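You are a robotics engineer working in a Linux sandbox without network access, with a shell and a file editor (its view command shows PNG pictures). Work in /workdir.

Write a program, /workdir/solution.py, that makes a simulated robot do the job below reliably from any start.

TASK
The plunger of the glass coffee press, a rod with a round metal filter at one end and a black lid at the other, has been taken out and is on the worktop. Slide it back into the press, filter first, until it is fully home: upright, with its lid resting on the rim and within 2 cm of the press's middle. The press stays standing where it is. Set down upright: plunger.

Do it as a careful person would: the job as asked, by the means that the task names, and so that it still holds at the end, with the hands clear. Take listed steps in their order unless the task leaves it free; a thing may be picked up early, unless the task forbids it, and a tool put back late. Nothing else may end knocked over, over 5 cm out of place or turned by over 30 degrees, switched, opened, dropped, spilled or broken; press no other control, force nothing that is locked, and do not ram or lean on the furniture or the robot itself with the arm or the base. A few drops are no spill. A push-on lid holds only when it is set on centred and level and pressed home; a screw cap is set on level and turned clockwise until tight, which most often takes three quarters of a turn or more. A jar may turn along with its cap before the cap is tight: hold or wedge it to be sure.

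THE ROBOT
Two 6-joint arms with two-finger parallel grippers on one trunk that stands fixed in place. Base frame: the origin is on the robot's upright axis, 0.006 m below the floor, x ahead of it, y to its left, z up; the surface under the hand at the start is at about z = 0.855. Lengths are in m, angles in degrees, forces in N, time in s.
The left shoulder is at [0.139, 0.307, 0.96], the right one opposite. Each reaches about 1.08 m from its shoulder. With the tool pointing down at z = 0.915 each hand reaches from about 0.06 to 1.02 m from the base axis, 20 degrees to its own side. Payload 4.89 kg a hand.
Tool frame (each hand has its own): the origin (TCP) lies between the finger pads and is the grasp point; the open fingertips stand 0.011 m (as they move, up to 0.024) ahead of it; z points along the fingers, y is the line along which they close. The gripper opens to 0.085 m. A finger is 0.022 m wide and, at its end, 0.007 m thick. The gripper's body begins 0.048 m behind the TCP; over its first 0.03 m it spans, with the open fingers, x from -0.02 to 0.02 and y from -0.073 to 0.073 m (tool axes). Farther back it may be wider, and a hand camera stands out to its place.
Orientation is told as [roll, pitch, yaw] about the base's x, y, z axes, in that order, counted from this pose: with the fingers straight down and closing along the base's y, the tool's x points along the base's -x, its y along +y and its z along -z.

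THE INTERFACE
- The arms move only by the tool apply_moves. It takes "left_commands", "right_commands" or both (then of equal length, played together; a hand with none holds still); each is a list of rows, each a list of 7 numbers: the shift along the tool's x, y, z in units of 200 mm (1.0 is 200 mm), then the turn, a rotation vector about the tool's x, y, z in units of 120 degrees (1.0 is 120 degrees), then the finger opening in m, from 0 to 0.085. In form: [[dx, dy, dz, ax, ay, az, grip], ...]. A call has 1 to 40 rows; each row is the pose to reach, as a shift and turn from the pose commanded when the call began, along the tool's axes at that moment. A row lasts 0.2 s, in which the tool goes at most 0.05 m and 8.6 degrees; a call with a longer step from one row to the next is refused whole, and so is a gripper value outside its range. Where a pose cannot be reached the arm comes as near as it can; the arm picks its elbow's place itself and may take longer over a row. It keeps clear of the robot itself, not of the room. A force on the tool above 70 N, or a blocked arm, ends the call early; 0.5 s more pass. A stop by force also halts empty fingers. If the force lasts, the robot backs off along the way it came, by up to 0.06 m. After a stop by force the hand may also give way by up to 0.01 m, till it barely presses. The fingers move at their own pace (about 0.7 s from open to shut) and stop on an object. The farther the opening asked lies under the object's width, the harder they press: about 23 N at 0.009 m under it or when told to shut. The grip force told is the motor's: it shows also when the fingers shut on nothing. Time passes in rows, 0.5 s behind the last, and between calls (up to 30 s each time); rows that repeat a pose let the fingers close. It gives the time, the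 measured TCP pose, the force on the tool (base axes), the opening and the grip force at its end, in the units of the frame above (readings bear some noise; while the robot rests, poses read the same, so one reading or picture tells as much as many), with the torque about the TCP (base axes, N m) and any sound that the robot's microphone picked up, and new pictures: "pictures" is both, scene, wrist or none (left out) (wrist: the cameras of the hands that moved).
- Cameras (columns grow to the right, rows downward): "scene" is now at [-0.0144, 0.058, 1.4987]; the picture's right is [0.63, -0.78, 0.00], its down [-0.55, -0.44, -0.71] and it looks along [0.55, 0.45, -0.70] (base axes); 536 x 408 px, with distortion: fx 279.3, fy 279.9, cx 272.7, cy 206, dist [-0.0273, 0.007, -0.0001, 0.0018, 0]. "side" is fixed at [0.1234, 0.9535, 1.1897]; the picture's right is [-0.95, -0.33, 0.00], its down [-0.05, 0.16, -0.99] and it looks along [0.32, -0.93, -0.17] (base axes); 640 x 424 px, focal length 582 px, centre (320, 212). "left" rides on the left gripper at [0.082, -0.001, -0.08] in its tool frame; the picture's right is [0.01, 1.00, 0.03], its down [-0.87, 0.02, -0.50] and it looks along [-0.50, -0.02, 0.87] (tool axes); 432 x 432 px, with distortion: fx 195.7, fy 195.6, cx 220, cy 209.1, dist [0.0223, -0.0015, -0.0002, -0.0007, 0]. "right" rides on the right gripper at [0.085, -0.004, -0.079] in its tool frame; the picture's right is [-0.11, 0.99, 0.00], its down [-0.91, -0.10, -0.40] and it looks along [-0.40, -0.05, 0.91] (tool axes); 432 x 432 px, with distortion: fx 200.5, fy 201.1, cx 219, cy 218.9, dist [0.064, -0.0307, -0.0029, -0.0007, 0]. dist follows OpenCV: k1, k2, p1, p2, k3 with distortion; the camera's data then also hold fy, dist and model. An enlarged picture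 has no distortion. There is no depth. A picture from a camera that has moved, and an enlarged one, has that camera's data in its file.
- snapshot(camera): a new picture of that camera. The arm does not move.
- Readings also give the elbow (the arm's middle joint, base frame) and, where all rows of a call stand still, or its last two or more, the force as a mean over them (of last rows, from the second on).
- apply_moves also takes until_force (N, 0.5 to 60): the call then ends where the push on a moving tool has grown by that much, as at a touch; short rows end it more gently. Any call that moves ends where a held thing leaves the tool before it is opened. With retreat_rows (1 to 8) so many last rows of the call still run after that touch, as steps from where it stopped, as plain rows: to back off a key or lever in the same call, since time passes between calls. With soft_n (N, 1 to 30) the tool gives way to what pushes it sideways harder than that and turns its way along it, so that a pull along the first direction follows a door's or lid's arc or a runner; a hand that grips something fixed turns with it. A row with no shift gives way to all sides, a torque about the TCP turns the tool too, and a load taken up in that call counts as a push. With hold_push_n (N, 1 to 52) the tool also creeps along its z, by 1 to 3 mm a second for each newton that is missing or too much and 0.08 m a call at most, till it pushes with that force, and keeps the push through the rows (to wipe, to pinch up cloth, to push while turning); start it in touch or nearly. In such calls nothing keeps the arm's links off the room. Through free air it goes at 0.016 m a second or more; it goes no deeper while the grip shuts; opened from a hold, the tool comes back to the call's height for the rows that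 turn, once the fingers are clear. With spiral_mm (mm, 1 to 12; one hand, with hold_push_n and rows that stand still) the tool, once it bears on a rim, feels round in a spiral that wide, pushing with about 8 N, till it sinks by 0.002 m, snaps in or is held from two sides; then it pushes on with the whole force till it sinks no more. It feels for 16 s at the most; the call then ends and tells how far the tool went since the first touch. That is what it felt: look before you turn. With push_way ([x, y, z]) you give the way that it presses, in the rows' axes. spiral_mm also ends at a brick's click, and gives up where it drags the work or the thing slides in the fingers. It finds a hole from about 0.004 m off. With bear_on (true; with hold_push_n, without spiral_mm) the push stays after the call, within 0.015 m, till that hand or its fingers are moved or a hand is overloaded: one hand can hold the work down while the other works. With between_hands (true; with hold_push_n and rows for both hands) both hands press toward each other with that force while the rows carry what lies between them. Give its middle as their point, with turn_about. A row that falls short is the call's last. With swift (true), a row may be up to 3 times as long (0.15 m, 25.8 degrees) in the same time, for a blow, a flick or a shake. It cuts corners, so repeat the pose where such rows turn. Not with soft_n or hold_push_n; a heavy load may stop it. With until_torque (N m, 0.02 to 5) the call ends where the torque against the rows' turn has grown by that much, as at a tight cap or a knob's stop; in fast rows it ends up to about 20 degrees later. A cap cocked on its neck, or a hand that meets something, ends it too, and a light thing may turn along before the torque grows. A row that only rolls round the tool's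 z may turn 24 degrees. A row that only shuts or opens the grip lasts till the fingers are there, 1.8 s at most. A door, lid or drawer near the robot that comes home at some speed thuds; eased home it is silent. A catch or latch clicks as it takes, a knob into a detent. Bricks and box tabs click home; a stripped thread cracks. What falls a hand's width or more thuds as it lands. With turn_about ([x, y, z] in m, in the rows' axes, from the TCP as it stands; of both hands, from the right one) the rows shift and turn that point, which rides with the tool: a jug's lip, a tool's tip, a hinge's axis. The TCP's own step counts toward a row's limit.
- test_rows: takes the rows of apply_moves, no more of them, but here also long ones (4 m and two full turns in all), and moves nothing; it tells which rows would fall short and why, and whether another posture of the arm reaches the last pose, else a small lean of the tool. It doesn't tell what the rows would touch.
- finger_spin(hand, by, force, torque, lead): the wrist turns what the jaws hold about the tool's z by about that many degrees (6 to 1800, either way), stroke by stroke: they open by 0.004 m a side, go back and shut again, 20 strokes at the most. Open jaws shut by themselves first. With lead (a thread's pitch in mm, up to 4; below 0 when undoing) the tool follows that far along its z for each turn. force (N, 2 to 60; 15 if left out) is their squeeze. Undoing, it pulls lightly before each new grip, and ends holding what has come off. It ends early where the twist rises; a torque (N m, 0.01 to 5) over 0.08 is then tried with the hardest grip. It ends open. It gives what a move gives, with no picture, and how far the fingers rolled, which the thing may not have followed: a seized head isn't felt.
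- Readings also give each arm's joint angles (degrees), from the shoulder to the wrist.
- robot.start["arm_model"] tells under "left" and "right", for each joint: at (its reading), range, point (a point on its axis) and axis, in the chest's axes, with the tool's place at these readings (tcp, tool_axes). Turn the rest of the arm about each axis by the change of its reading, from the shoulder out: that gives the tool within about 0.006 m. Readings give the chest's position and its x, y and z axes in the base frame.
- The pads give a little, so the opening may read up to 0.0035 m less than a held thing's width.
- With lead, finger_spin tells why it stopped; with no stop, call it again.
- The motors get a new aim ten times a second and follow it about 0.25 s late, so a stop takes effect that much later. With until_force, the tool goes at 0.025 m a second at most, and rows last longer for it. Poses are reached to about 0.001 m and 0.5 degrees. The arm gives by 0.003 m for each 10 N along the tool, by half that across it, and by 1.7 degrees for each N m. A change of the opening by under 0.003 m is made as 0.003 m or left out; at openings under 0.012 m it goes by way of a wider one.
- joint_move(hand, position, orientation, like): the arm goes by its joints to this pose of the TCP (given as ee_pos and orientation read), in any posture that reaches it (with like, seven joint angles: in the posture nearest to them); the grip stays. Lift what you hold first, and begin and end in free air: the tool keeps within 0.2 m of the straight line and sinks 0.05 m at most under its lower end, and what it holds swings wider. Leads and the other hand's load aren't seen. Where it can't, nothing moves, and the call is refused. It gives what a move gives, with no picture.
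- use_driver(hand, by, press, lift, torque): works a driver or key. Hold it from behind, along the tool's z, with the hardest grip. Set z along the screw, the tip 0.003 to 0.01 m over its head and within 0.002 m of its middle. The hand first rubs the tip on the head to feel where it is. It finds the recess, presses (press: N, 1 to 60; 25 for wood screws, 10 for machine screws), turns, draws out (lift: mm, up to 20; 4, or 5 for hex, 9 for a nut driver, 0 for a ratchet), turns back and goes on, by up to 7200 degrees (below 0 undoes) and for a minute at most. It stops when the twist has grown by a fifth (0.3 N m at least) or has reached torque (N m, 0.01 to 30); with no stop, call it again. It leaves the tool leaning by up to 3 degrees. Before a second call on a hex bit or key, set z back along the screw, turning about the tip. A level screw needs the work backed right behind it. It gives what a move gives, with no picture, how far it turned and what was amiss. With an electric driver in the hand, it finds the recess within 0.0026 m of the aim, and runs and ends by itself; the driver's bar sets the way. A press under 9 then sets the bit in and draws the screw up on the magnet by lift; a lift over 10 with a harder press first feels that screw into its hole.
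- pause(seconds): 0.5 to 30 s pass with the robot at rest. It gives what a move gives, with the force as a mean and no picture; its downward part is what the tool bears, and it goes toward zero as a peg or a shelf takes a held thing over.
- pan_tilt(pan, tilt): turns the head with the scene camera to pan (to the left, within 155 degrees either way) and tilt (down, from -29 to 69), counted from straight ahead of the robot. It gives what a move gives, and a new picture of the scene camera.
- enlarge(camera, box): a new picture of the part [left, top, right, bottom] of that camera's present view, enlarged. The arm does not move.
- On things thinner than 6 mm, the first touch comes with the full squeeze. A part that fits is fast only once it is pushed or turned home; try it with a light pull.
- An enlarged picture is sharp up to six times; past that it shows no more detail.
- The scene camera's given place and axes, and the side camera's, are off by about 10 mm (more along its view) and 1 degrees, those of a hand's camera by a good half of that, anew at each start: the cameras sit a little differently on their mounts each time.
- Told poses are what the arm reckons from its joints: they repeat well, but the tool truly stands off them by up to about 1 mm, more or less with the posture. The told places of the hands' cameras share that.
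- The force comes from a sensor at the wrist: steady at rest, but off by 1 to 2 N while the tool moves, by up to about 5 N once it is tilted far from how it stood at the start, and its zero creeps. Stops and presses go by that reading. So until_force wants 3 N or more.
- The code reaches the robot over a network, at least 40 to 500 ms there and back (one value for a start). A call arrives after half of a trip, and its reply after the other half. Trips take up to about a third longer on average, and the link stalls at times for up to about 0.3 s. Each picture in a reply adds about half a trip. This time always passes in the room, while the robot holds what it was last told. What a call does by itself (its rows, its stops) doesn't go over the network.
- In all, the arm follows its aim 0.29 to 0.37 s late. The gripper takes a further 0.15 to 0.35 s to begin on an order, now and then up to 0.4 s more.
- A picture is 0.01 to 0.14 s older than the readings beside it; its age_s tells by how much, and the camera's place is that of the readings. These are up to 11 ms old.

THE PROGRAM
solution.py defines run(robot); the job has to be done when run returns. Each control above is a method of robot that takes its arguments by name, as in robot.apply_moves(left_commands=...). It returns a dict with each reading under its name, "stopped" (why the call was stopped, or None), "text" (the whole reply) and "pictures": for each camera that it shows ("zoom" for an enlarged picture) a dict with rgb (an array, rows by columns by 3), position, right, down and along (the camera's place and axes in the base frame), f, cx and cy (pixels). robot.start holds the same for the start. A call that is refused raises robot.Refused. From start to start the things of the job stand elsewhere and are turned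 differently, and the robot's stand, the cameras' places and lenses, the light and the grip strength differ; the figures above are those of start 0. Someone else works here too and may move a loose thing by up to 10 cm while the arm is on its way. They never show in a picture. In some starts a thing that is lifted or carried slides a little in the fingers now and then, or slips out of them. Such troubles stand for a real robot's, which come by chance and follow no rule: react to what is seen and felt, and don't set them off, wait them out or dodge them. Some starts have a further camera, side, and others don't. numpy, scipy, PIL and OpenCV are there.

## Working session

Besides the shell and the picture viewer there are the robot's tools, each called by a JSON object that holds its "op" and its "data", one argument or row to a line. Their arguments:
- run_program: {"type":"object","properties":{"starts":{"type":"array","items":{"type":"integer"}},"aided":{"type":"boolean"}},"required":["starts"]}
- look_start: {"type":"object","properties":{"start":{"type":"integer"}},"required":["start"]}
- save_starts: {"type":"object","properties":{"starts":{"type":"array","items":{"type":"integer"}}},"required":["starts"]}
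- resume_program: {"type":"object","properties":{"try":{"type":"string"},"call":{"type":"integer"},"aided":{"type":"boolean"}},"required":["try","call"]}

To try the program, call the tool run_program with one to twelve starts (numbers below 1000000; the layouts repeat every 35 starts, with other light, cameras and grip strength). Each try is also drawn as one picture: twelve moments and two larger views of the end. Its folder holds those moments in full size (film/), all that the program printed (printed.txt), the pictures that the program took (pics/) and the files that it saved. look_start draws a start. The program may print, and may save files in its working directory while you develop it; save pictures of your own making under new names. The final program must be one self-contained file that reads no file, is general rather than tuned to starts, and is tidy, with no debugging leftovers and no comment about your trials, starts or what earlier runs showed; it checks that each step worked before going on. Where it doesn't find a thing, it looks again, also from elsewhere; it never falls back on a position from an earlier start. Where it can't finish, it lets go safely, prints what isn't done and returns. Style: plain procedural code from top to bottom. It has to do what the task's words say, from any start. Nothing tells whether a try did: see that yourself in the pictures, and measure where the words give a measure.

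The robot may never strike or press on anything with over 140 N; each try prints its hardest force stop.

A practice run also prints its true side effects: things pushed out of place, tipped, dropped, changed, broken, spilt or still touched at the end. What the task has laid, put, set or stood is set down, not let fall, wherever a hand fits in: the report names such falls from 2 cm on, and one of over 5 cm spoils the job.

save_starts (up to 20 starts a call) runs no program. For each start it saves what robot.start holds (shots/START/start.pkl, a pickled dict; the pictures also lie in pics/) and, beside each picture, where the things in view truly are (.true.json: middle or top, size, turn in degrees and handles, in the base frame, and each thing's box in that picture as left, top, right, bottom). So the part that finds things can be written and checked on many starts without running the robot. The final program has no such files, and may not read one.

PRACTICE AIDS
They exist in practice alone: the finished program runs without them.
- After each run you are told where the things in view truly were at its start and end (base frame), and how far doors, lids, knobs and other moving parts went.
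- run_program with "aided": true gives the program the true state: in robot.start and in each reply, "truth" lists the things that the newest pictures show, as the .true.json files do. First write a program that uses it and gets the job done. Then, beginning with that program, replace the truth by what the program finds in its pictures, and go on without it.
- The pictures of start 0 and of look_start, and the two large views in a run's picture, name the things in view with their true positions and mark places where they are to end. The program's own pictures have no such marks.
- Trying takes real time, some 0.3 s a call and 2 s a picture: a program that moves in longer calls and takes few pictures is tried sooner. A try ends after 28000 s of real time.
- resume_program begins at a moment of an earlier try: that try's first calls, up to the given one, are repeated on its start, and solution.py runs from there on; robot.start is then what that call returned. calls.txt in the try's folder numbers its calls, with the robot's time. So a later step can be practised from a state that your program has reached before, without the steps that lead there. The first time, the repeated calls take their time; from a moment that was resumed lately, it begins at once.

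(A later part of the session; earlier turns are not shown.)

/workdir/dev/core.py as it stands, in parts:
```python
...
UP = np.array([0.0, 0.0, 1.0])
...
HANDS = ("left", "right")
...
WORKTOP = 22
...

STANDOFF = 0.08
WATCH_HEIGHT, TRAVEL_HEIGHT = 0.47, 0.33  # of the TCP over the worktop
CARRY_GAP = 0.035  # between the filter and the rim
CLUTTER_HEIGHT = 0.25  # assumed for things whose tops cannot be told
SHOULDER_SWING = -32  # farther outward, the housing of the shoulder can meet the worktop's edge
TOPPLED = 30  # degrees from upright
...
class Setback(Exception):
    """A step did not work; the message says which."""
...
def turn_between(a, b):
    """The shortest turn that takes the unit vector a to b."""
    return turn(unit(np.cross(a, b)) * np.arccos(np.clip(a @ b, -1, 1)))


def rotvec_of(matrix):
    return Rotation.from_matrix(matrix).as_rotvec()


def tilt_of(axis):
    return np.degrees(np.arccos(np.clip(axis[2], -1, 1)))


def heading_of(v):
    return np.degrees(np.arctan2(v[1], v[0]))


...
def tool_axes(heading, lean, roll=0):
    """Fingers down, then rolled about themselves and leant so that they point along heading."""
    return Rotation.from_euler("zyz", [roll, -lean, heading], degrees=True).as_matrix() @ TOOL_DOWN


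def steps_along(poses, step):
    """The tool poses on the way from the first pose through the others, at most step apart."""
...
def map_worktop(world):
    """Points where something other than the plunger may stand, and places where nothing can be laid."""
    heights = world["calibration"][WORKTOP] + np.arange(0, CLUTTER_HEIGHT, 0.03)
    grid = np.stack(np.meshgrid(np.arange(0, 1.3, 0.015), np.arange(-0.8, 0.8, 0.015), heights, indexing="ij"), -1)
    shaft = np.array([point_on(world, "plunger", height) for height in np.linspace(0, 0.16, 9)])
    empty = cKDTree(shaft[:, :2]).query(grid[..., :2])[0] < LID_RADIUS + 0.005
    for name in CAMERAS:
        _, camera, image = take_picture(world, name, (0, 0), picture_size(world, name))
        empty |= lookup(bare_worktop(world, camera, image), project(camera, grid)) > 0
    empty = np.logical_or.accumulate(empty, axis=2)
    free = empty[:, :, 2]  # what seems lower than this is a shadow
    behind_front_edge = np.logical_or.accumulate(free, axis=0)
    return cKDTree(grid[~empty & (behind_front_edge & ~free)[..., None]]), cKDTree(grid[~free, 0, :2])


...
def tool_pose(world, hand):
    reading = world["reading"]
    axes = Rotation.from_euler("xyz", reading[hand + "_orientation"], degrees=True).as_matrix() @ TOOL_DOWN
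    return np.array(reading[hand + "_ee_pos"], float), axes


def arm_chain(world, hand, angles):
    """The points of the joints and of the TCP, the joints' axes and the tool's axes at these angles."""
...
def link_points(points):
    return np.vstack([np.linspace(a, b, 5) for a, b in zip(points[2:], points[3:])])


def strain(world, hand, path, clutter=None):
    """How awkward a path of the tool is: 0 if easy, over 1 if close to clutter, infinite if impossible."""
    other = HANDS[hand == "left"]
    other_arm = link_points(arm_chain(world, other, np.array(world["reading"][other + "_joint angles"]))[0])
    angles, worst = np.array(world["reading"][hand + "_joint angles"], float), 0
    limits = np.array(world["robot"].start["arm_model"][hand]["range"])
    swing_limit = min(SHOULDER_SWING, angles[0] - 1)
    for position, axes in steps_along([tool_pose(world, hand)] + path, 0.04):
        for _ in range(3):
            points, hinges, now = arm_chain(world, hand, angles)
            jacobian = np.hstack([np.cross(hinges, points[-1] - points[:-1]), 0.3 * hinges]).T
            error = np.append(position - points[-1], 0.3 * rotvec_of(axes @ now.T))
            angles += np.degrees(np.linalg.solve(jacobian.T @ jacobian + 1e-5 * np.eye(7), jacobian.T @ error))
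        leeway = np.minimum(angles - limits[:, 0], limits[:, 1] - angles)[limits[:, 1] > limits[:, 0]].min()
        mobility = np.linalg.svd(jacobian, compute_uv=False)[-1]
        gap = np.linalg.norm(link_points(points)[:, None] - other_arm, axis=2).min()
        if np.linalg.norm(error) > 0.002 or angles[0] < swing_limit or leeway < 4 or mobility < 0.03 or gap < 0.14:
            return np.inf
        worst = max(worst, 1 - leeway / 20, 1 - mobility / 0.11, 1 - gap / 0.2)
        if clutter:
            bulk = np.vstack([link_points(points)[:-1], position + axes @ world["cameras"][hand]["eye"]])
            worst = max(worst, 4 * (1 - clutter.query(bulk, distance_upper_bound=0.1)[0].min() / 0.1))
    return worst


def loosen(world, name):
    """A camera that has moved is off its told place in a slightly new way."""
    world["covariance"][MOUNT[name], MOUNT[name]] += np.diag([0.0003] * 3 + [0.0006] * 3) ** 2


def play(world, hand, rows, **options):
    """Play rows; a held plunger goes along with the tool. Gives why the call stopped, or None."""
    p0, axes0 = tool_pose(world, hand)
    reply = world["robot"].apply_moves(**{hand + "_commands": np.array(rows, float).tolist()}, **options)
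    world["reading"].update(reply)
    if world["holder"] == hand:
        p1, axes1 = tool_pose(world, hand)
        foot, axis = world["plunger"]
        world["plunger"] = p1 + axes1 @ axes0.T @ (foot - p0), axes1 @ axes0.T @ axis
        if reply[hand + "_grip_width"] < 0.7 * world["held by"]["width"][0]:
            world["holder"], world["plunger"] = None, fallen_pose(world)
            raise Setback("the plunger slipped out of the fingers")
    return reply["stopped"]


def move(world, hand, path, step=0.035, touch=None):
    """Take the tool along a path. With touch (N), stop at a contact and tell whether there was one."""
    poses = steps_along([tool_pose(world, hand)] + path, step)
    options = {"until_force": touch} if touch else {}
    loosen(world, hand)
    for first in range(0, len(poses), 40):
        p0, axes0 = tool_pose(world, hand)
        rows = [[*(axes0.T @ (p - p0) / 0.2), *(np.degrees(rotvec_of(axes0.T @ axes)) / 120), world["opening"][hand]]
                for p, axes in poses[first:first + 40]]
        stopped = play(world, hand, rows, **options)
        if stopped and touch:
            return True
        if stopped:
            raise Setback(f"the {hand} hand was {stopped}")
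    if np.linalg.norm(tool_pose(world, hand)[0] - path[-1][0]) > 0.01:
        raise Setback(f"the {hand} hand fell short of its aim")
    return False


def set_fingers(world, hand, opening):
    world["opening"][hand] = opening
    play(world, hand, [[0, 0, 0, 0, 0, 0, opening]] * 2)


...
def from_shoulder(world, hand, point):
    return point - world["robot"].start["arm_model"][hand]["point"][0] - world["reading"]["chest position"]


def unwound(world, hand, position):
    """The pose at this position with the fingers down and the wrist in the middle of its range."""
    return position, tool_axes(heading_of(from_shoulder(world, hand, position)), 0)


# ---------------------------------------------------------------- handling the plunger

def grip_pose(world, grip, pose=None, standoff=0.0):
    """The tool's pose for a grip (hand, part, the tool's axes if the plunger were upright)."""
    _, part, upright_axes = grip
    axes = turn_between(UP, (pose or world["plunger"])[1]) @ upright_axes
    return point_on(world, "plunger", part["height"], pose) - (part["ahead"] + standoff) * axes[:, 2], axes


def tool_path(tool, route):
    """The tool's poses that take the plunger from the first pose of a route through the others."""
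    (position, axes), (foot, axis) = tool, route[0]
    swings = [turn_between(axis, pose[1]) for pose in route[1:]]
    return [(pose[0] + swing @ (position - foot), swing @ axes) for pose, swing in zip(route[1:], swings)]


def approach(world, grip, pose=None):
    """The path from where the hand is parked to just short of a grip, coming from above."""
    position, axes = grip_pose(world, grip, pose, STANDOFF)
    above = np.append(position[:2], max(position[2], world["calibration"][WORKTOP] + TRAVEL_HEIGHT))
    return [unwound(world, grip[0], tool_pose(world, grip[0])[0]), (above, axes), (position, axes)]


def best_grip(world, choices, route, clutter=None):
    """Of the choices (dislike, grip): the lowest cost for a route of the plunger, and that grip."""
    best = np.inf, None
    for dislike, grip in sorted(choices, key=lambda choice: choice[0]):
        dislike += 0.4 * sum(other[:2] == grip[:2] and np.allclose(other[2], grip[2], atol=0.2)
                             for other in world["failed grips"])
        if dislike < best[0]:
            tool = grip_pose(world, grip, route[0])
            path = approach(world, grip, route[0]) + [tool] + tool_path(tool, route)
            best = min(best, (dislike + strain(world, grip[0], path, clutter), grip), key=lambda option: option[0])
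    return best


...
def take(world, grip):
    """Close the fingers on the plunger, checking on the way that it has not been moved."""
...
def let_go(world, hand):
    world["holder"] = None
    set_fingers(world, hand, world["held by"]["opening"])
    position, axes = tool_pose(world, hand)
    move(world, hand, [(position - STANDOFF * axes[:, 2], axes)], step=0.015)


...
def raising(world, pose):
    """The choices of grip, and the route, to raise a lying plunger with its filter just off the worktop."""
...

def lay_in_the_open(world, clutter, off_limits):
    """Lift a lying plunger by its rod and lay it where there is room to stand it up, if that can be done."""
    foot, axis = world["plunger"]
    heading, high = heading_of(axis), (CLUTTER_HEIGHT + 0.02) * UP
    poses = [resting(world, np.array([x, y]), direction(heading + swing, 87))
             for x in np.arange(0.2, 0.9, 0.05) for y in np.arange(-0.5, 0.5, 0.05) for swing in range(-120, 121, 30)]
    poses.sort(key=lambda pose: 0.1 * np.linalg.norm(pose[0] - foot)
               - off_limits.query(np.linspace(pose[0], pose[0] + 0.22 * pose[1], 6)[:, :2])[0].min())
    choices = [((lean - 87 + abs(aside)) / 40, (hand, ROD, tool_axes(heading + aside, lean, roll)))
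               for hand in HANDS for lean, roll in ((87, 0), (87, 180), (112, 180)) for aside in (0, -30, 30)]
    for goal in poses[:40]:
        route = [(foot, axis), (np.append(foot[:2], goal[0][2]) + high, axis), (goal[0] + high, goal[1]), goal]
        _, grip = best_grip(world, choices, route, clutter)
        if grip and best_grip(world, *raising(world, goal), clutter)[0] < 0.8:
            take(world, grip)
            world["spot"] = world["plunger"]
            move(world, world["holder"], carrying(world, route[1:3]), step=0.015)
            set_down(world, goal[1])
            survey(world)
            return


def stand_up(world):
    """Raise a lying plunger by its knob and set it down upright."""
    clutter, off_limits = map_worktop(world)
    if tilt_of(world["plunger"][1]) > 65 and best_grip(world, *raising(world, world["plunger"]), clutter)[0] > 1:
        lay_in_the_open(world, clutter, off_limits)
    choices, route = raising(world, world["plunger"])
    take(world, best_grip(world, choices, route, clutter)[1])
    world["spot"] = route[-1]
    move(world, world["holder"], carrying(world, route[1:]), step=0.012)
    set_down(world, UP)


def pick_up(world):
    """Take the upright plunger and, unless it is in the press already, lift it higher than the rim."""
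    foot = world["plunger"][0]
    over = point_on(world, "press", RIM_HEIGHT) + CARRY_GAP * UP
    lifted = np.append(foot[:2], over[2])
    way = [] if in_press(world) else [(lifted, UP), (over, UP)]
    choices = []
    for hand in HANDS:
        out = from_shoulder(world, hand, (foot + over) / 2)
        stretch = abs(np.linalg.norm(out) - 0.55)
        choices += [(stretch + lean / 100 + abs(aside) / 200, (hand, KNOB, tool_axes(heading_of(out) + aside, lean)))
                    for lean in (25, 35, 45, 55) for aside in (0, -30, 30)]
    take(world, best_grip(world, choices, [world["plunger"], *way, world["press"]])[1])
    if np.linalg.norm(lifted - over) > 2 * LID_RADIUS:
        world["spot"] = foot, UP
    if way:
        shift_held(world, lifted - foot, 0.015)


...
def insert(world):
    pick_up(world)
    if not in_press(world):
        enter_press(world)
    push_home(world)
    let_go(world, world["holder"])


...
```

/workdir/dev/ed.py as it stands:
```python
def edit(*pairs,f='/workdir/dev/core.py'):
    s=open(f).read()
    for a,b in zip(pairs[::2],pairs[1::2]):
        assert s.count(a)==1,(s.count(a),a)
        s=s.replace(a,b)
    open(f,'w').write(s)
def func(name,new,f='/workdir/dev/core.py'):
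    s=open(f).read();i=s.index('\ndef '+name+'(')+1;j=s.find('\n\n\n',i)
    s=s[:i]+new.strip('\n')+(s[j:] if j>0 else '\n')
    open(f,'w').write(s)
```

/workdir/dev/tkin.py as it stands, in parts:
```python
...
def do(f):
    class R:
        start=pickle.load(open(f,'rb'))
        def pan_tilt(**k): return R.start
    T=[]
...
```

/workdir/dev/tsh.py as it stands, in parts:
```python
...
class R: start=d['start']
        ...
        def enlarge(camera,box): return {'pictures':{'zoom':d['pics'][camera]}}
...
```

View /workdir/pics/a.png

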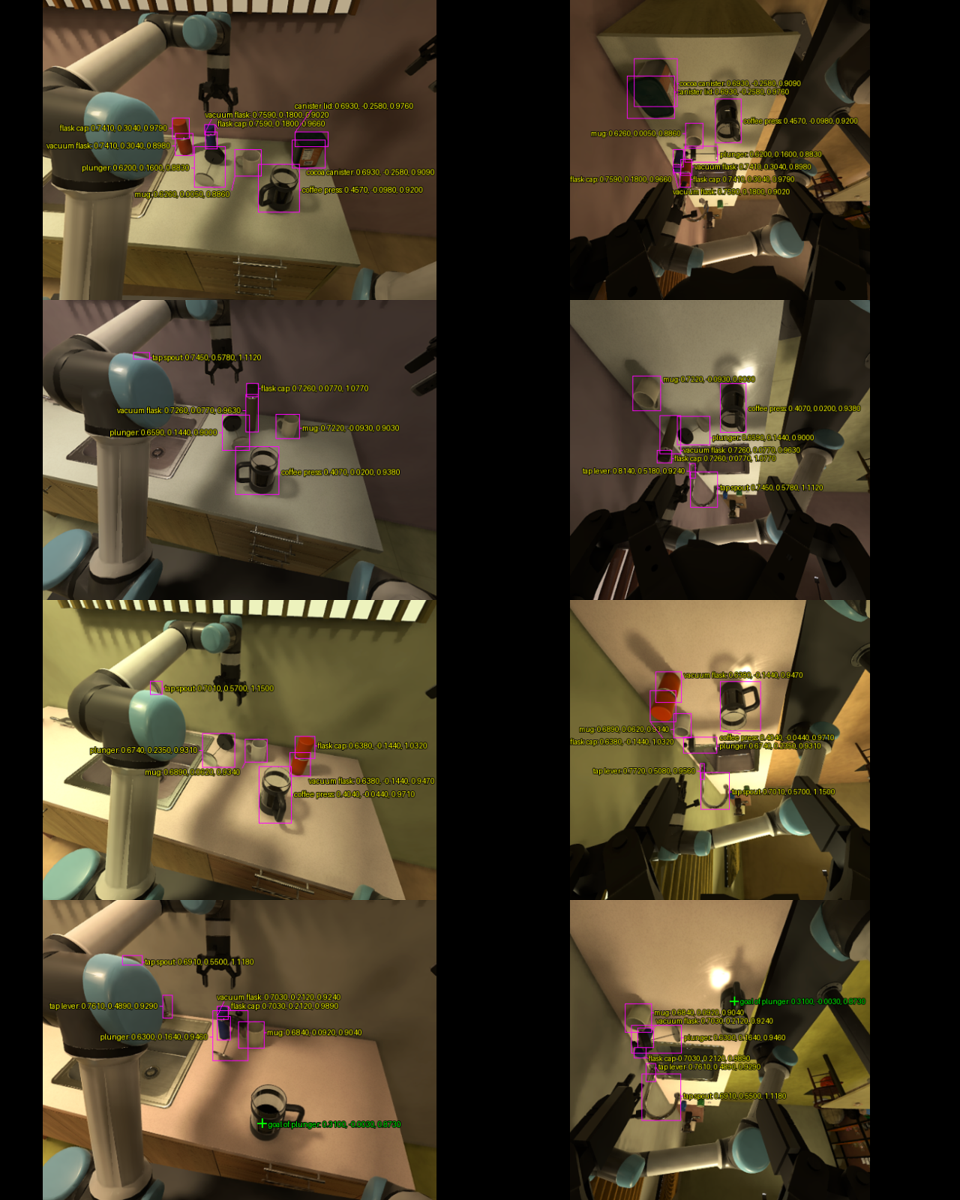

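```bash
cd /workdir/dev && cat core.py > ../solution.py && cat >> ../solution.py <<'E'


def run(robot):
    import pickle
    w=dict(robot=robot,reading=dict(robot.start))
    print([k for k in robot.start])
    print(robot.start['left_joint angles'],robot.start['left_ee_pos'])
    r=robot.pan_tilt(pan=10.,tilt=10.)
    z=robot.enlarge(camera='scene',box=[150,100,420,330])
    z2=robot.enlarge(camera='right',box=[0,200,232,432])
    z3=robot.enlarge(camera='right',box=[0,0,432,432])
    t=robot.test_rows(left_commands=[[0,0,-0.1,0,0,0,0.05],[0,0,-3,0,0,0,0.05],[3,-1,0,0,0,0,0.05],[0,0,0,0,0,0,0.05]])
    print({k:v for k,v in t.items() if k!='pictures'})
    t=robot.test_rows(left_commands=[[0,0,-0.1,0,0,0,0.05]])
    print({k:v for k,v in t.items() if k!='pictures'})
    pickle.dump((robot.start,r,z,z2,z3),open('d.pkl','wb'))
E
tail -3 ../runs/017_start22/calls.txt
```

```text
28 48.0 s apply_moves
29 49.7 s apply_moves
30 51.1 s apply_moves
```

{"op": "resume_program", "data": {
  "try": "017_start22",
  "call": 30,
  "aided": true
}}

```text
start 22: the program ran to its end; ended at 56 s after 6 calls; force stops 0; side effects: press lid was dropped, not set down; picture: runs/018_start22/film.png
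truly, at the start (base frame, m): plunger middle [0.616, 0.238, 0.985], turned 77.0 degrees; press top [0.429, -0.037, 0.899], turned -164.0 degrees; tap spout middle [0.701, 0.57, 1.15], turned to 0.0 degrees (shut 0.0, open 60.0); flask cap middle [0.638, -0.144, 1.032], turned 140.0 degrees; coffee press middle [0.404, -0.044, 0.971], turned -164.0 degrees; vacuum flask middle [0.638, -0.144, 0.947], turned 140.0 degrees; tap lever middle [0.772, 0.508, 0.956], turned to -0.0 degrees (shut 0.0, open 40.0); mug middle [0.689, 0.062, 0.934], turned 87.0 degrees; top brewing unit drawer middle [0.443, -0.12, 0.768], slid to 0.0 (shut 0.0, open 0.458)
truly, at the end (base frame, m): plunger middle [0.674, 0.235, 0.931], turned 71.0 degrees; mug middle [0.689, 0.062, 0.934], turned 87.0 degrees; flask cap middle [0.638, -0.144, 1.032], turned 140.0 degrees; tap lever middle [0.772, 0.508, 0.956], turned to -0.0 degrees (shut 0.0, open 40.0); tap spout middle [0.701, 0.57, 1.15], turned to 0.0 degrees (shut 0.0, open 60.0); vacuum flask middle [0.638, -0.144, 0.947], turned 140.0 degrees; coffee press middle [0.404, -0.044, 0.971], turned -164.0 degrees
truly, parts that move: tap spout turns from 0 (shut) to 60 (open) degrees: 0 at the start, 0 to 0 on the way, 0 at the end; tap lever turns from 0 (shut) to 40 (open) degrees: -0 at the start, -0 to -0 on the way, -0 at the end; top brewing unit drawer slides from 0 (shut) to 458 (open) mm: 0 at the start, 0 to 0 on the way, 0 at the end
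size': [0.064, 0.064], 'yaw': -164.0}, {'name': 'mug', 'centre': [0.689, 0.062, 0.934], 'size': [0.104, 0.07, 0.093], 'yaw': 87.0, 'tilt': 0, 'foot_top_z': [0.887, 0.98], 'handles': [[0.691, 0.109, 0.942]]}, {'name': 'flask cap', 'centre': [0.638, -0.144, 1.032], 'size': [0.063, 0.063, 0.072], 'yaw': 140.0, 'tilt': 0, 'foot_top_z': [0.996, 1.068]}, {'name': 'tap lever', 'centre': [0.772, 0.508, 0.956], 'handles': [[0.772, 0.503, 1.02]], 'moves': 'turns', 'axis': [-0.06, -1.0, 0.0], 'pivot': [0.773, 0.521, 0.938], 'now': -0.0, 'shut_open': [0.0, 40.0]}, {'name': 'tap spout', 'centre': [0.701, 0.57, 1.15], 'handles': [[0.593, 0.576, 1.114]], 'moves': 'turns', 'axis': [0.0, 0.0, 1.0], 'pivot': [0.776, 0.565, 0.976], 'now': 0.0, 'shut_open': [0.0, 60.0]}, {'name': 'vacuum flask', 'centre': [0.638, -0.144, 0.947], 'size': [0.065, 0.065, 0.12], 'yaw': 140.0, 'tilt': 0, 'foot_top_z': [0.887, 1.007]}, {'name': 'coffee press', 'centre': [0.404, -0.044, 0.971], 'size': [0.149, 0.093, 0.167], 'yaw': -164.0, 'tilt': 0, 'foot_top_z': [0.887, 1.054], 'handles': [[0.339, -0.063, 0.979]]}]}
{'stopped': None, 'text': 'every row is in reach', 'every row is in reach': '', 'truth': [{'name': 'plunger', 'centre': [0.674, 0.235, 0.931], 'size': [0.095, 0.095, 0.195], 'yaw': 71.0, 'tilt': 87, 'foot_top_z': [0.863, 0.999], 'handles': [[0.759, 0.209, 0.937]]}, {'name': 'press', 'top': [0.429, -0.037, 0.899], 'size': [0.064, 0.064], 'yaw': -164.0}, {'name': 'mug', 'centre': [0.689, 0.062, 0.934], 'size': [0.104, 0.07, 0.093], 'yaw': 87.0, 'tilt': 0, 'foot_top_z': [0.887, 0.98], 'handles': [[0.691, 0.109, 0.942]]}, {'name': 'flask cap', 'centre': [0.638, -0.144, 1.032], 'size': [0.063, 0.063, 0.072], 'yaw': 140.0, 'tilt': 0, 'foot_top_z': [0.996, 1.068]}, {'name': 'tap lever', 'centre': [0.772, 0.508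, 0.956], 'handles': [[0.772, 0.503, 1.02]], 'moves': 'turns', 'axis': [-0.06, -1.0, 0.0], 'pivot': [0.773, 0.521, 0.938], 'now': -0.0, 'shut_open': [0.0, 40.0]}, {'name': 'tap spout', 'centre': [0.701, 0.57, 1.15], 'handles': [[0.593, 0.576, 1.114]], 'moves': 'turns', 'axis': [0.0, 0.0, 1.0], 'pivot': [0.776, 0.565, 0.976], 'now': 0.0, 'shut_open': [0.0, 60.0]}, {'name': 'vacuum flask', 'centre': [0.638, -0.144, 0.947], 'size': [0.065, 0.065, 0.12], 'yaw': 140.0, 'tilt': 0, 'foot_top_z': [0.887, 1.007]}, {'name': 'coffee press', 'centre': [0.404, -0.044, 0.971], 'size': [0.149, 0.093, 0.167], 'yaw': -164.0, 'tilt': 0, 'foot_top_z': [0.887, 1.054], 'handles': [[0.339, -0.063, 0.979]]}]}
```

```bash
cd /workdir/runs/018_start22 && cut -c1-900 printed.txt; ls pics; cd /workdir; python - <<'E'
import pickle,numpy as np,sys
sys.path.insert(0,'dev')
import core as C
from PIL import Image
s,r,z,z2,z3=pickle.load(open('runs/018_start22/d.pkl','rb'))
ims=[r['pictures']['scene']['rgb']]+[x['pictures']['zoom']['rgb'] for x in (z,z2,z3)]
print([i.shape for i in ims])
W=Image.new('RGB',(1400,1250))
for i,im in enumerate(ims):
    im=Image.fromarray(np.uint8(np.clip((np.array(im)/255.)**0.6*255,0,255)));im.thumbnail((700,700));W.paste(im,(700*(i%2),550*(i//2)))
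W.save('pics/a.png')
class R: start=pickle.load(open('shots/22/start.pkl','rb'))
w=dict(robot=R,reading={**R.start,**s})
print(C.arm_chain(w,'left',np.array(s['left_joint angles']))[0].round(3))
E
```

```text
['stopped', 'text', 'time', 'left_ee_pos', 'left_orientation', 'left_wrist_force', 'left_ft_torque', 'left_grip_width', 'left_grasp_force', 'left_joint angles', 'left_elbow', 'right_ee_pos', 'right_orientation', 'right_wrist_force', 'right_ft_torque', 'right_grip_width', 'right_grasp_force', 'right_joint angles', 'right_elbow', "left joints allow a turn about the tool's z of", 'the left wrist leant on something, up to 111 N', 'chest position', 'chest axes', 'head pan, tilt', 'stops so far', 'stopped in row 2 (left hand)', 'truth', 'pictures', 'arm_model']
[7.8, 31.4, 0.0, 46.5, 74.7, 90.7, -12.0] [0.7269, 0.1964, 1.1584]
{'stopped': None, 'text': 'left hand would fall short: row 2, 3 (row 2: joint 3 at its end (1 is at the shoulder); short by 0.501 m and 0.0 degrees; another posture of the arm reaches the last pose)', 'left hand would fall short': 'row 2, 3 (row 2: joint 3 at its end (1 is at the shoulder); short by 0.501 m and 0.0 degrees; another posture of the arm reaches the last pose)', 'truth': [{'name': 'plunger', 'centre': [0.674, 0.235, 0.931], 'size': [0.095, 0.095, 0.195], 'yaw': 71.0, 'tilt': 87, 'foot_top_z': [0.863, 0.999], 'handles': [[0.759, 0.209, 0.937]]}, {'name': 'press', 'top': [0.429, -0.037, 0.899], 'size': [0.064, 0.064], 'yaw': -164.0}, {'name': 'mug', 'centre': [0.689, 0.062, 0.934], 'size': [0.104, 0.07, 0.093], 'yaw': 87.0, 'tilt': 0, 'foot_top_z': [0.887, 0.98], 'handles': [[0.691, 0.109, 0.942]]}, {'name': 'flask cap', 'centre': [0.638, -0.144, 1.032], 'size': [0.063, 0.063,
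{'stopped': None, 'text': 'every row is in reach', 'every row is in reach': '', 'truth': [{'name': 'plunger', 'centre': [0.674, 0.235, 0.931], 'size': [0.095, 0.095, 0.195], 'yaw': 71.0, 'tilt': 87, 'foot_top_z': [0.863, 0.999], 'handles': [[0.759, 0.209, 0.937]]}, {'name': 'press', 'top': [0.429, -0.037, 0.899], 'size': [0.064, 0.064], 'yaw': -164.0}, {'name': 'mug', 'centre': [0.689, 0.062, 0.934], 'size': [0.104, 0.07, 0.093], 'yaw': 87.0, 'tilt': 0, 'foot_top_z': [0.887, 0.98], 'handles': [[0.691, 0.109, 0.942]]}, {'name': 'flask cap', 'centre': [0.638, -0.144, 1.032], 'size': [0.063, 0.063, 0.072], 'yaw': 140.0, 'tilt': 0, 'foot_top_z': [0.996, 1.068]}, {'name': 'tap lever', 'centre': [0.772, 0.508, 0.956], 'handles': [[0.772, 0.503, 1.02]], 'moves': 'turns', 'axis': [-0.06, -1.0, 0.0], 'pivot': [0.773, 0.521, 0.938], 'now': -0.0, 'shut_open': [0.0, 40.0]}, {'name': 'tap spout', 'ce
039_scene.json
039_scene.png
040_zoom.json
040_zoom.png
041_zoom.json
041_zoom.png
042_zoom.json
042_zoom.png
[(408, 536, 3), (408, 536, 3), (432, 432, 3), (432, 432, 3)]
[[0.06  0.42  0.96 ]
 [0.041 0.283 0.96 ]
 [0.041 0.283 0.96 ]
 [0.279 0.383 1.323]
 [0.658 0.331 1.405]
 [0.641 0.205 1.405]
 [0.735 0.194 1.3  ]
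 [0.727 0.196 1.158]]
```

View /workdir/pics/a.png

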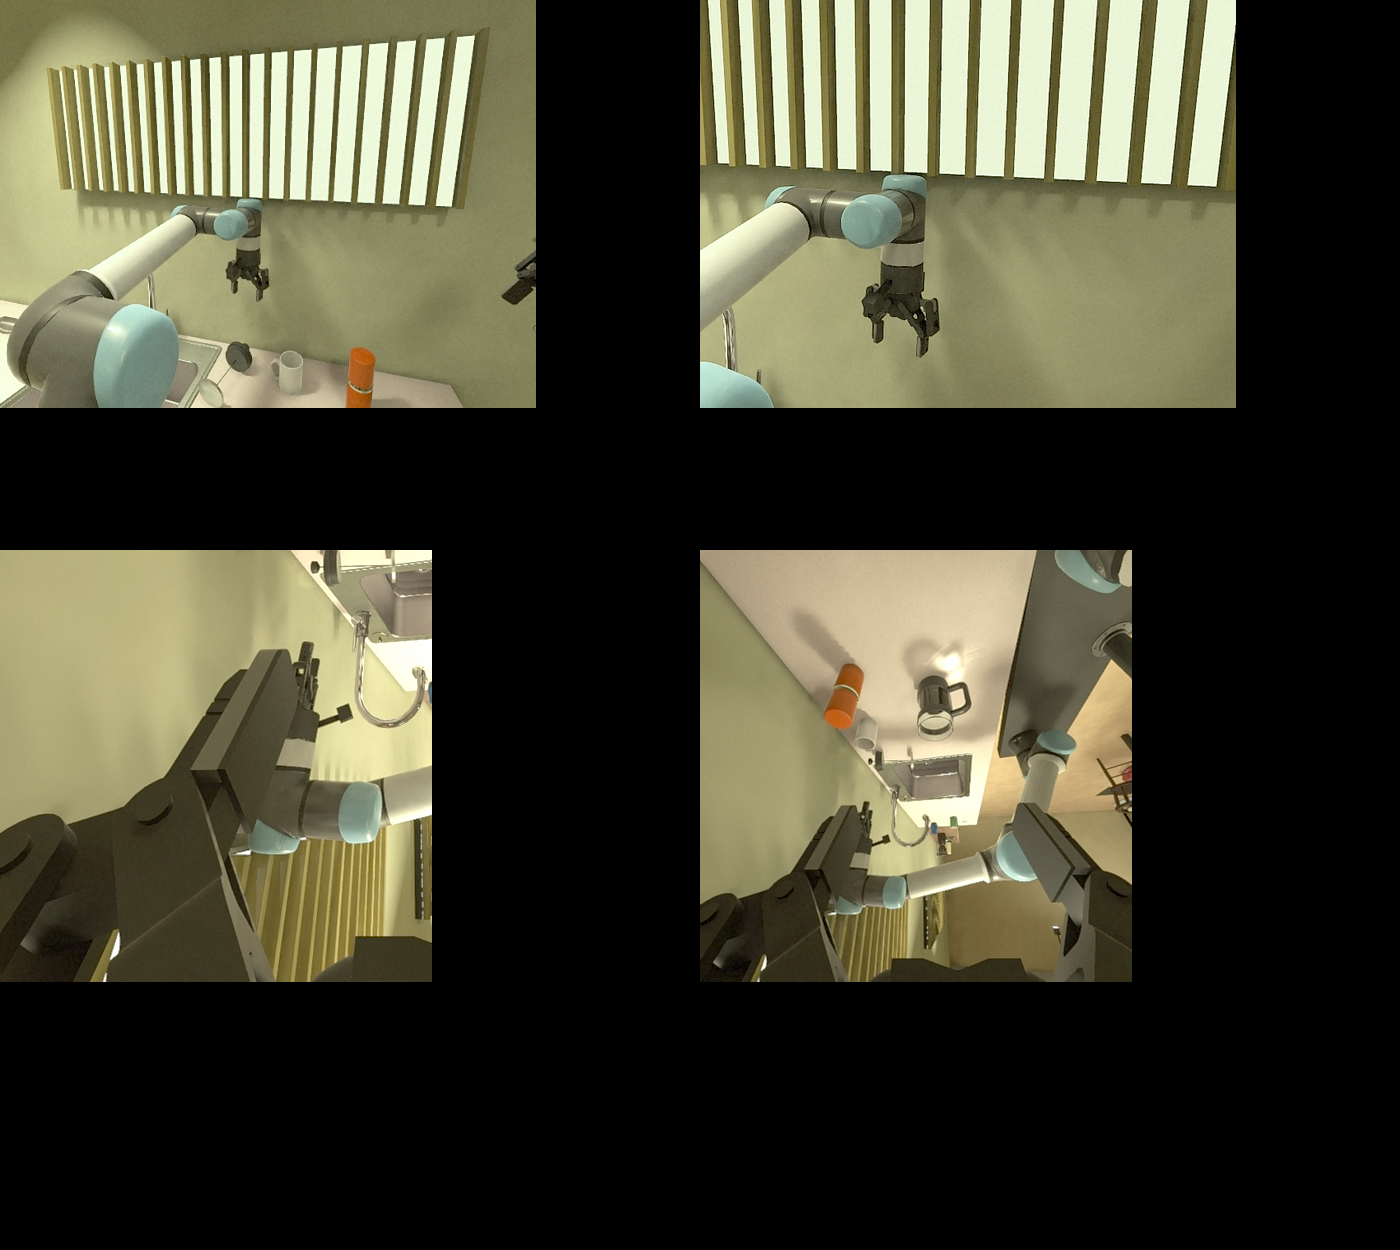

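```bash
cd /workdir/dev && cat tlie.py; python - <<'E'
import json,glob,numpy as np
out=[]
for d in sorted(glob.glob('/workdir/shots/*'),key=lambda d:int(d.split('/')[-1])):
    T=[]
    for j in glob.glob(d+'/pics/*.true.json'):
        x=json.load(open(j));T+=x if isinstance(x,list) else next(v for v in x.values() if isinstance(v,list))
    dr=next((t for t in T if 'drawer' in t['name']),None);tp=next((t for t in T if 'tap spout' in t['name']),None)
    out.append((d.split('/')[-1],dr and round(np.degrees(np.arctan2(-dr['axis'][1],-dr['axis'][0]))),tp and tp['pivot'][0]))
print(out)
E
grep -l "leant" /workdir/runs/*/dev.txt | head
```

```text
"""offline: toppled plungers in real scenes; what does the planner do?"""
import pickle,sys,time,numpy as np,core as C
from multiprocessing import Pool
class Stop(Exception): pass
def tk(world,grip): raise Stop(grip)
C.take=tk
def do(s):
    d=pickle.load(open(f'/workdir/runs/013_start{s}/views.pkl','rb'))
    class R:
        start=d['start']
        def enlarge(camera,box): return {'pictures':{'zoom':d['pics'][camera]}}
    ob={(t['name'],tuple(t['centre'])):t for t in d['truth'] if t.get('centre') and t.get('size') and t['centre'][2]>0.85 and t['name']!='plunger' and 'cap' not in t['name'] and 'lid' not in t['name']}.values()
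    out=[];tm=0
    for hd in range(-180,180,30):
        w=dict(d['world'],robot=R);w['plunger']=C.resting(w,w['plunger'][0],C.direction(hd,86.6));f,a=w['plunger']
        gap=min(np.linalg.norm((f+h*a-t['centre'])[:2])-min(t['size'][:2])/2-r for t in ob for h,r in((0.14,0.03),(0.18,0.012)))
        if gap<0: out.append('  --  ');continue
        t0=time.process_time()
        try: C.stand_up(w)
        except Stop as e:
            g=e.args[0]
            if not g: out.append(' NONE ')
            else:
                p,ax=C.grip_pose(w,g);sp=[(p+ax@np.array(o),r) for o,r in(((0,0,0),.012),((0,.03,0),.012),((0,-.03,0),.012),((0,.045,-.06),.022),((0,-.045,-.06),.022),((0,0,-.11),.04),((0,0,-.17),.045),((0,0,-.24),.06),((.085,0,-.09),.025))]
                cl=min(np.hypot(max(np.linalg.norm((q-t['centre'])[:2])-min(t['size'][:2])/2,0),max(q[2]-t['centre'][2]-t['size'][2]/2-.02,0))-r for t in ob for q,r in sp)
                out.append('%s%s%4d'%('K' if g[1] is C.KNOB else 'R',g[0][0],cl*1000))
        tm=max(tm,time.process_time()-t0)
    return '%2d %s '%(s,f[:2].round(2))+' '.join(out)+' t%.0f'%tm
with Pool(2) as p: print('\n'.join(p.map(do,[1,2,3,8,9,10,18,20,22,27,29,31],1)))
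[('0', 3, 0.765), ('1', None, None), ('2', None, None), ('3', None, 0.784), ('4', None, 0.709), ('5', -6, 0.822), ('6', None, None), ('7', None, None), ('8', None, 0.738), ('9', -3, 0.812), ('10', None, None), ('11', 2, 0.759), ('12', None, 0.725), ('13', None, 0.665), ('14', -1, 0.748), ('15', -5, 0.831), ('16', -6, 0.807), ('17', -5, 0.766), ('18', -3, 0.817), ('20', None, 0.75), ('21', -2, 0.833), ('22', -3, 0.776), ('23', -1, None), ('24', 2, 0.782), ('25', -1, 0.808), ('26', -6, 0.879), ('27', 5, None), ('28', None, None), ('29', 5, 0.76), ('30', None, None), ('31', 5, 0.745), ('32', -3, 0.765), ('33', None, None), ('34', None, None), ('35', 3, 0.765), ('36', None, None), ('37', None, None), ('38', 2, None), ('39', 3, 0.709), ('40', -6, 0.822), ('41', None, None), ('54', None, None), ('1042', 5, None), ('2043', None, 0.665), ('3044', 1, None), ('40045', -6, 0.821), ('50046', 5, 0.745), ('60047', None, 0.776), ('123456', None, None), ('700048', None, 0.665), ('800049', -1, None), ('900050', -1, 0.808)]
```

```bash
cd /workdir/dev && python - <<'E'
from ed import *
edit('''SHOULDER_SWING = -32''','''LEDGE_HEIGHT, LEDGE_DEPTH = 0.5, 0.09  # assumed for what hangs on the wall
SHOULDER_SWING = -32''',
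'''    return cKDTree(grid[~empty & (behind_front_edge & ~free)[..., None]]), cKDTree(grid[~free, 0, :2])
''','''    things = grid[~empty & (behind_front_edge & ~free)[..., None]]
    back_edge = grid[free & (abs(grid[:, :, 0, 1] - shaft[4, 1]) < 0.25), 0, 0].max()
    wall = [(back_edge - LEDGE_DEPTH * (z > LEDGE_HEIGHT), y, heights[0] + z)
            for y in grid[0, :, 0, 1] for z in np.arange(0, 1, 0.03)]
    return cKDTree(np.vstack([things, wall])), cKDTree(grid[~free, 0, :2])
''',
'''    """Points where something other than the plunger may stand, and places where nothing can be laid."""''',
'''    """Points of the wall and of what stands round the plunger, and places where nothing can be laid."""''',
'''            bulk = np.vstack([link_points(points)[:-1], position + axes @ world["cameras"][hand]["eye"]])
''','''            camera, wrist = position + axes @ world["cameras"][hand]["eye"], position - WRIST_LENGTH * axes[:, 2]
            bulk = np.vstack([link_points(points)[:-1], camera, wrist])
''',
'STANDOFF = 0.08\n','STANDOFF = 0.08\nWRIST_LENGTH = 0.26  # from the TCP back to the housing of the last joint\n')
func('move','''
def move(world, hand, path, step=0.035, touch=None):
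    """Take the tool along a path. With touch (N), stop at a contact and tell whether there was one."""
    poses = steps_along([tool_pose(world, hand)] + path, step)
    options = {"until_force": touch} if touch else {}
    loosen(world, hand)
    for first in range(0, len(poses), 40):
        stopped = play(world, hand, poses[first:first + 40], **options)
        if stopped and touch:
            return True
        if stopped:
            raise Setback(f"the {hand} hand was {stopped}")
    if np.linalg.norm(tool_pose(world, hand)[0] - path[-1][0]) > 0.01:
        raise Setback(f"the {hand} hand fell short of its aim")
    return False
''')
edit('''def play(world, hand, rows, **options):
    """Play rows; a held plunger goes along with the tool. Gives why the call stopped, or None."""
    p0, axes0 = tool_pose(world, hand)
    reply = world["robot"].apply_moves(**{hand + "_commands": np.array(rows, float).tolist()}, **options)
''','''def commands(world, hand, poses):
    """The tool's poses as the argument that apply_moves and test_rows take."""
    p0, axes0 = tool_pose(world, hand)
    rows = [[*(axes0.T @ (p - p0) / 0.2), *(np.degrees(rotvec_of(axes0.T @ axes)) / 120), world["opening"][hand]]
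            for p, axes in poses]
    return {hand + "_commands": np.array(rows).tolist()}


def in_reach(world, hand, path):
    """Whether the robot, which also knows its own body, finds that the tool can follow this path."""
    try:
        return "fall short" not in world["robot"].test_rows(**commands(world, hand, path))["text"]
    except world["robot"].Refused:
        return False


def play(world, hand, poses, **options):
    """Play one row for each pose; a held plunger goes along. Gives why the call stopped, or None."""
    p0, axes0 = tool_pose(world, hand)
    reply = world["robot"].apply_moves(**commands(world, hand, poses), **options)
''',
'''    play(world, hand, [[0, 0, 0, 0, 0, 0, opening]] * 2)''','''    play(world, hand, [tool_pose(world, hand)] * 2)''')
func('park','''
def raised(world, hand, pose):
    """This pose of the tool at travel height at least. Fingers that point back turn down, to spare reach."""
    (position, axes), height = pose, world["calibration"][WORKTOP] + TRAVEL_HEIGHT
    if position[2] > height:
        return pose
    if axes[:2, 2] @ from_shoulder(world, hand, position)[:2] < 0:
        axes = turn_between(axes[:, 2], -UP) @ axes
    return np.append(position[:2], height), axes


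def park(world, hand, y, target):
    """Take a hand high up, as near to this y as it safely goes, with its camera towards the target."""
    clear = raised(world, hand, tool_pose(world, hand))
    sideways = np.array([0, -0.1 if hand == "left" else 0.1, 0])
    for inward in np.arange(0, 0.35, 0.05):
        for x in np.clip(target[0] - 0.12, [0.38, 0.5], 0.55):
            post = np.array([x, y - np.sign(y) * inward, world["calibration"][WORKTOP] + WATCH_HEIGHT])
            for via in ([], [(post, clear[1])], [unwound(world, hand, post)]):
                path = [clear, *via, (post, tool_axes(heading_of(target - post + sideways), 30))]
                if strain(world, hand, path) < np.inf and in_reach(world, hand, path):
                    move(world, hand, path)
                    return
    move(world, hand, [clear])
''')
func('best_grip','''
def best_grip(world, choices, route, clutter=None, limit=np.inf):
    """Of the choices (dislike, grip), the grip that costs least for a route of the plunger, or None."""
    best = None
    for dislike, grip in sorted(choices, key=lambda choice: choice[0]):
        dislike += 0.4 * sum(other[:2] == grip[:2] and np.allclose(other[2], grip[2], atol=0.2)
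                             for other in world["failed grips"])
        if dislike < limit:
            hand, tool = grip[0], grip_pose(world, grip, route[0])
            path = approach(world, grip, route[0]) + [tool] + tool_path(tool, route)
            path += [(path[-1][0] + RELEASE_LIFT * UP, path[-1][1]), raised(world, hand, path[-1])]
            cost = dislike + strain(world, hand, path, clutter)
            if cost < limit and in_reach(world, hand, path):
                limit, best = cost, grip
    return best
''')
edit('''    move(world, hand, [(position - STANDOFF * axes[:, 2], axes)], step=0.015)''','''    move(world, hand, [(position + RELEASE_LIFT * UP, axes)], step=0.015)''',
'STANDOFF = 0.08\n','STANDOFF, RELEASE_LIFT = 0.08, 0.05  # how far the open fingers stand off before and after a grip\n',
'''        _, grip = best_grip(world, choices, route, clutter)
        if grip and best_grip(world, *raising(world, goal), clutter)[0] < 0.8:''','''        grip = best_grip(world, choices, route, clutter)
        if grip and best_grip(world, *raising(world, goal), clutter, limit=0.8):''',
'''    if tilt_of(world["plunger"][1]) > 65 and best_grip(world, *raising(world, world["plunger"]), clutter)[0] > 1:
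''','''    roomy = best_grip(world, *raising(world, world["plunger"]), clutter, limit=1)
    if not roomy and tilt_of(world["plunger"][1]) > 65:
''',
'best_grip(world, choices, route, clutter)[1])','best_grip(world, choices, route, clutter))',
'''*way, world["press"]])[1])''','''*way, world["press"]]))''')
E
sed -i "s/        def pan_tilt(\*\*k): return R.start/        def pan_tilt(**k): return R.start\n        def test_rows(**k): return {'text':''}/" tkin.py
sed -i "s/        start=d\['start'\]/        start=d['start']\n        def test_rows(**k): return {'text':''}/" tlie.py
python tkin.py | awk '{print}' | cut -c1-110 | grep -v "25 q-[23][0-9] gap0.[23]" ; python - <<'E'
import pickle,numpy as np,sys
sys.path.insert(0,'/workdir/dev')
import core as C
for s in [1,2,3,8,9,10,18,20,22,27,29,31]:
    d=pickle.load(open(f'/workdir/runs/013_start{s}/views.pkl','rb'))
    class R:
        start=d['start']
        def enlarge(camera,box): return {'pictures':{'zoom':d['pics'][camera]}}
    w=dict(d['world'],robot=R)
    cl,_=C.map_worktop(w)
    tp=next((t for t in d['truth'] if 'tap spout' in t['name']),None)
    print(s,round(cl.data[-1][0]+0.09,3),tp and tp['pivot'],max(t['centre'][0] for t in d['truth'] if t.get('centre')))
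E
```

```text
1 [0.84 0.08] [ 0.89 -0.07] [0.55 0.34] [ 0.55 -0.33] right 55 q-21 gap0.36  
10 [0.8  0.05] [ 0.65 -0.07] [0.55 0.31] [ 0.55 -0.33] left 35 q-22 gap0.29  
1 1.29 None 1.0
2 0.795 None 0.707
3 0.87 [0.784, 0.695, 0.967] 0.787
8 0.795 [0.738, 0.694, 0.963] 0.739
9 0.84 [0.812, 0.599, 0.926] 0.809
10 1.14 None 0.928
18 0.855 [0.817, 0.573, 0.943] 0.814
20 0.825 [0.75, 0.685, 0.947] 0.752
22 0.81 [0.776, 0.565, 0.976] 0.772
27 0.87 None 0.672
29 0.87 [0.76, 0.712, 0.983] 0.765
31 0.855 [0.745, 0.753, 0.967] 0.75
```

```bash
cd /workdir/dev && python - <<'E'
from ed import *
edit('''    things = grid[~empty & (behind_front_edge & ~free)[..., None]]
    back_edge = grid[free & (abs(grid[:, :, 0, 1] - shaft[4, 1]) < 0.25), 0, 0].max()
    wall = [(back_edge - LEDGE_DEPTH * (z > LEDGE_HEIGHT), y, heights[0] + z)
            for y in grid[0, :, 0, 1] for z in np.arange(0, 1, 0.03)]
    return cKDTree(np.vstack([things, wall])), cKDTree(grid[~free, 0, :2])
''','''    return {"clutter": cKDTree(grid[~empty & (behind_front_edge & ~free)[..., None]]),
            "off limits": cKDTree(grid[~free, 0, :2]),
            "wall": grid[free & (abs(grid[:, :, 0, 1] - shaft[4, 1]) < 0.25), 0, 0].max(initial=0)}
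''',
'''    """Points of the wall and of what stands round the plunger, and places where nothing can be laid."""''',
'''    """Points where something may stand, places where the plunger cannot be laid, and the wall's x."""''')
func('strain','''
def crowding(world, room, bulk):
    """How near these points of an arm come to the room: over 1 if close to clutter, infinite at the wall."""
    high = bulk[:, 2] > world["calibration"][WORKTOP] + LEDGE_HEIGHT
    if (bulk[:, 0] + LEDGE_DEPTH * high).max() > room["wall"] - 0.06:
        return np.inf
    return 4 * (1 - room["clutter"].query(bulk, distance_upper_bound=0.1)[0].min() / 0.1)


def strain(world, hand, path, room=None):
    """How awkward a path of the tool is: 0 if easy, infinite if it must not be taken."""
    other = HANDS[hand == "left"]
    other_arm = link_points(arm_chain(world, other, np.array(world["reading"][other + "_joint angles"]))[0])
    angles, worst = np.array(world["reading"][hand + "_joint angles"], float), 0
    limits = np.array(world["robot"].start["arm_model"][hand]["range"])
    swing_limit = min(SHOULDER_SWING, angles[0] - 1)
    for position, axes in steps_along([tool_pose(world, hand)] + path, 0.04):
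        for _ in range(3):
            points, hinges, now = arm_chain(world, hand, angles)
            jacobian = np.hstack([np.cross(hinges, points[-1] - points[:-1]), 0.3 * hinges]).T
            error = np.append(position - points[-1], 0.3 * rotvec_of(axes @ now.T))
            angles += np.degrees(np.linalg.solve(jacobian.T @ jacobian + 1e-5 * np.eye(7), jacobian.T @ error))
        leeway = np.minimum(angles - limits[:, 0], limits[:, 1] - angles)[limits[:, 1] > limits[:, 0]].min()
        mobility = np.linalg.svd(jacobian, compute_uv=False)[-1]
        gap = np.linalg.norm(link_points(points)[:, None] - other_arm, axis=2).min()
        if np.linalg.norm(error) > 0.002 or angles[0] < swing_limit or leeway < 4 or mobility < 0.03 or gap < 0.14:
            return np.inf
        worst = max(worst, 1 - leeway / 20, 1 - mobility / 0.11, 1 - gap / 0.2)
        if room:
            camera, wrist = position + axes @ world["cameras"][hand]["eye"], position - WRIST_LENGTH * axes[:, 2]
            worst = max(worst, crowding(world, room, np.vstack([link_points(points)[:-1], camera, wrist])))
    return worst
''')
s=open('core.py').read()
i=s.index('# ---------------------------------------------------------------- handling')
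t=s[i:].replace('clutter, off_limits = map_worktop','room = map_worktop').replace('clutter, off_limits','room').replace('off_limits.query','room["off limits"].query').replace('clutter','room')
open('core.py','w').write(s[:i]+t)
E
grep -n "room" core.py | cut -c1-150; time python tlie.py
```

```text
547:def crowding(world, room, bulk):
548:    """How near these points of an arm come to the room: over 1 if close to clutter, infinite at the wall."""
550:    if (bulk[:, 0] + LEDGE_DEPTH * high).max() > room["wall"] - 0.06:
552:    return 4 * (1 - room["clutter"].query(bulk, distance_upper_bound=0.1)[0].min() / 0.1)
555:def strain(world, hand, path, room=None):
574:        if room:
576:            worst = max(worst, crowding(world, room, np.vstack([link_points(points)[:-1], camera, wrist])))
708:def best_grip(world, choices, route, room=None, limit=np.inf):
718:            cost = dislike + strain(world, hand, path, room)
798:def lay_in_the_open(world, room):
799:    """Lift a lying plunger by its rod and lay it where there is room to stand it up, if that can be done."""
805:               - room["off limits"].query(np.linspace(pose[0], pose[0] + 0.22 * pose[1], 6)[:, :2])[0].min())
810:        grip = best_grip(world, choices, route, room)
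811:        if grip and best_grip(world, *raising(world, goal), room, limit=0.8):
822:    room = map_worktop(world)
823:    roomy = best_grip(world, *raising(world, world["plunger"]), room, limit=1)
824:    if not roomy and tilt_of(world["plunger"][1]) > 65:
825:        lay_in_the_open(world, room)
827:    take(world, best_grip(world, choices, route, room))multiprocessing.pool.RemoteTraceback: 
"""
Traceback (most recent call last):
  File "/workdir/dev/tlie.py", line 20, in do
    try: C.stand_up(w)
         ~~~~~~~~~~^^^
  File "/workdir/dev/core.py", line 823, in stand_up
    roomy = best_grip(world, *raising(world, world["plunger"]), room, limit=1)
  File "/workdir/dev/core.py", line 713, in best_grip
    for other in world["failed grips"])
                 ~~~~~^^^^^^^^^^^^^^^^
KeyError: 'failed grips'
"""

The above exception was the direct cause of the following exception:

Traceback (most recent call last):
  File "/workdir/dev/tlie.py", line 30, in <module>
    with Pool(2) as p: print('\n'.join(p.map(do,[1,2,3,8,9,10,18,20,22,27,29,31],1)))
                                       ~~~~~^^^^^^^^^^^^^^^^^^^^^^^^^^^^^^^^^^^^^^^
KeyError: 'failed grips'

real	0m0.925s
user	0m1.434s
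sys	0m0.141s
```

```bash
cd /workdir/dev && sed -i "s/w=dict(d\['world'\],robot=R);/w=dict(d['world'],robot=R);w['failed grips']=[];/" tlie.py && time python tlie.py
```

```text
 1 [0.84 0.07] Rl 117 Rl  77 Rl  38   --     --    NONE  Rl  67 Rl  95 Rl 140 Rl 158 Rl 144 Rl 102 t14
 2 [ 0.52 -0.01] Kl  49   --   Rl  13 Kr  70 Kr  84 Rl  38   --     --   Rl  16 Kl 102 Kl 164 Kr 155 t3
 3 [0.47 0.11] Kl 265 Rl 105 Rl  94 Rl  68   --   Rl  48 Rl  62 Rl  34 Rl  53 Rl 112 Rl 147 Rl 183 t3
 8 [0.44 0.26] Kl 145 Rl  10   --     --   Rl  -2 Rl  28 Rl  23   --     --   Rl  18 Rl  55 Rl  98 t39
 9 [0.57 0.15] Rl 103 Rl  59 Rl  20   --     --   Rl  12   --   Rl  23 Rl  36 Rl  95 Rl 127 Rl 141 t5
10 [0.8  0.05] Rl  41   --   Rl  20 Rl  -8 Rl  78 Rl  79 Rl  57 Rl  -2 Rl -20   --   Rl   2 Rl  23 t27
18 [0.59 0.14] Rl  48   --   Rl  34 Rl  46 Rl  16   --   Rl  12 Rl  29 Rl  70 Rl 112 Rl 122 Rl  81 t6
20 [0.51 0.29] Kl 112 Rl  62   --   Rl  71 Rl  81 Rl 100 Rr  85 Rr  60 Rr 126 Rl 112 Rl 122 Rl 135 t24
22 [0.62 0.24] Rl 141 Rl  95 Rl  55 Rl  45   --   Rl  65 Rr  53 Rl 105 Rl 162 Rl 191 Rl 195 Rl 137 t9
27 [0.52 0.07] Kl 156 Kl  67 Rl  73 Rl  71 Kr  78 Rl   3   --   Rl   3   --   Rl  46 Rl  73 Kr 217 t14
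29 [0.48 0.28] Kl 196 Kl 120 Kl  61 Kl  18 Rl  60 Rl  57 Rl  47   --   Rl  47 Rl  77 Rl 107 Rl 164 t17
31 [0.52 0.38] Kl 182 Kl 145 Kl  66 Rl 100 Kl  13 Rl  70   --   Rl  70 Rl  82 Rl 115 Rl 167 Rl 133 t17
real	8m19.003s
user	14m12.036s
sys	0m1.389s
```

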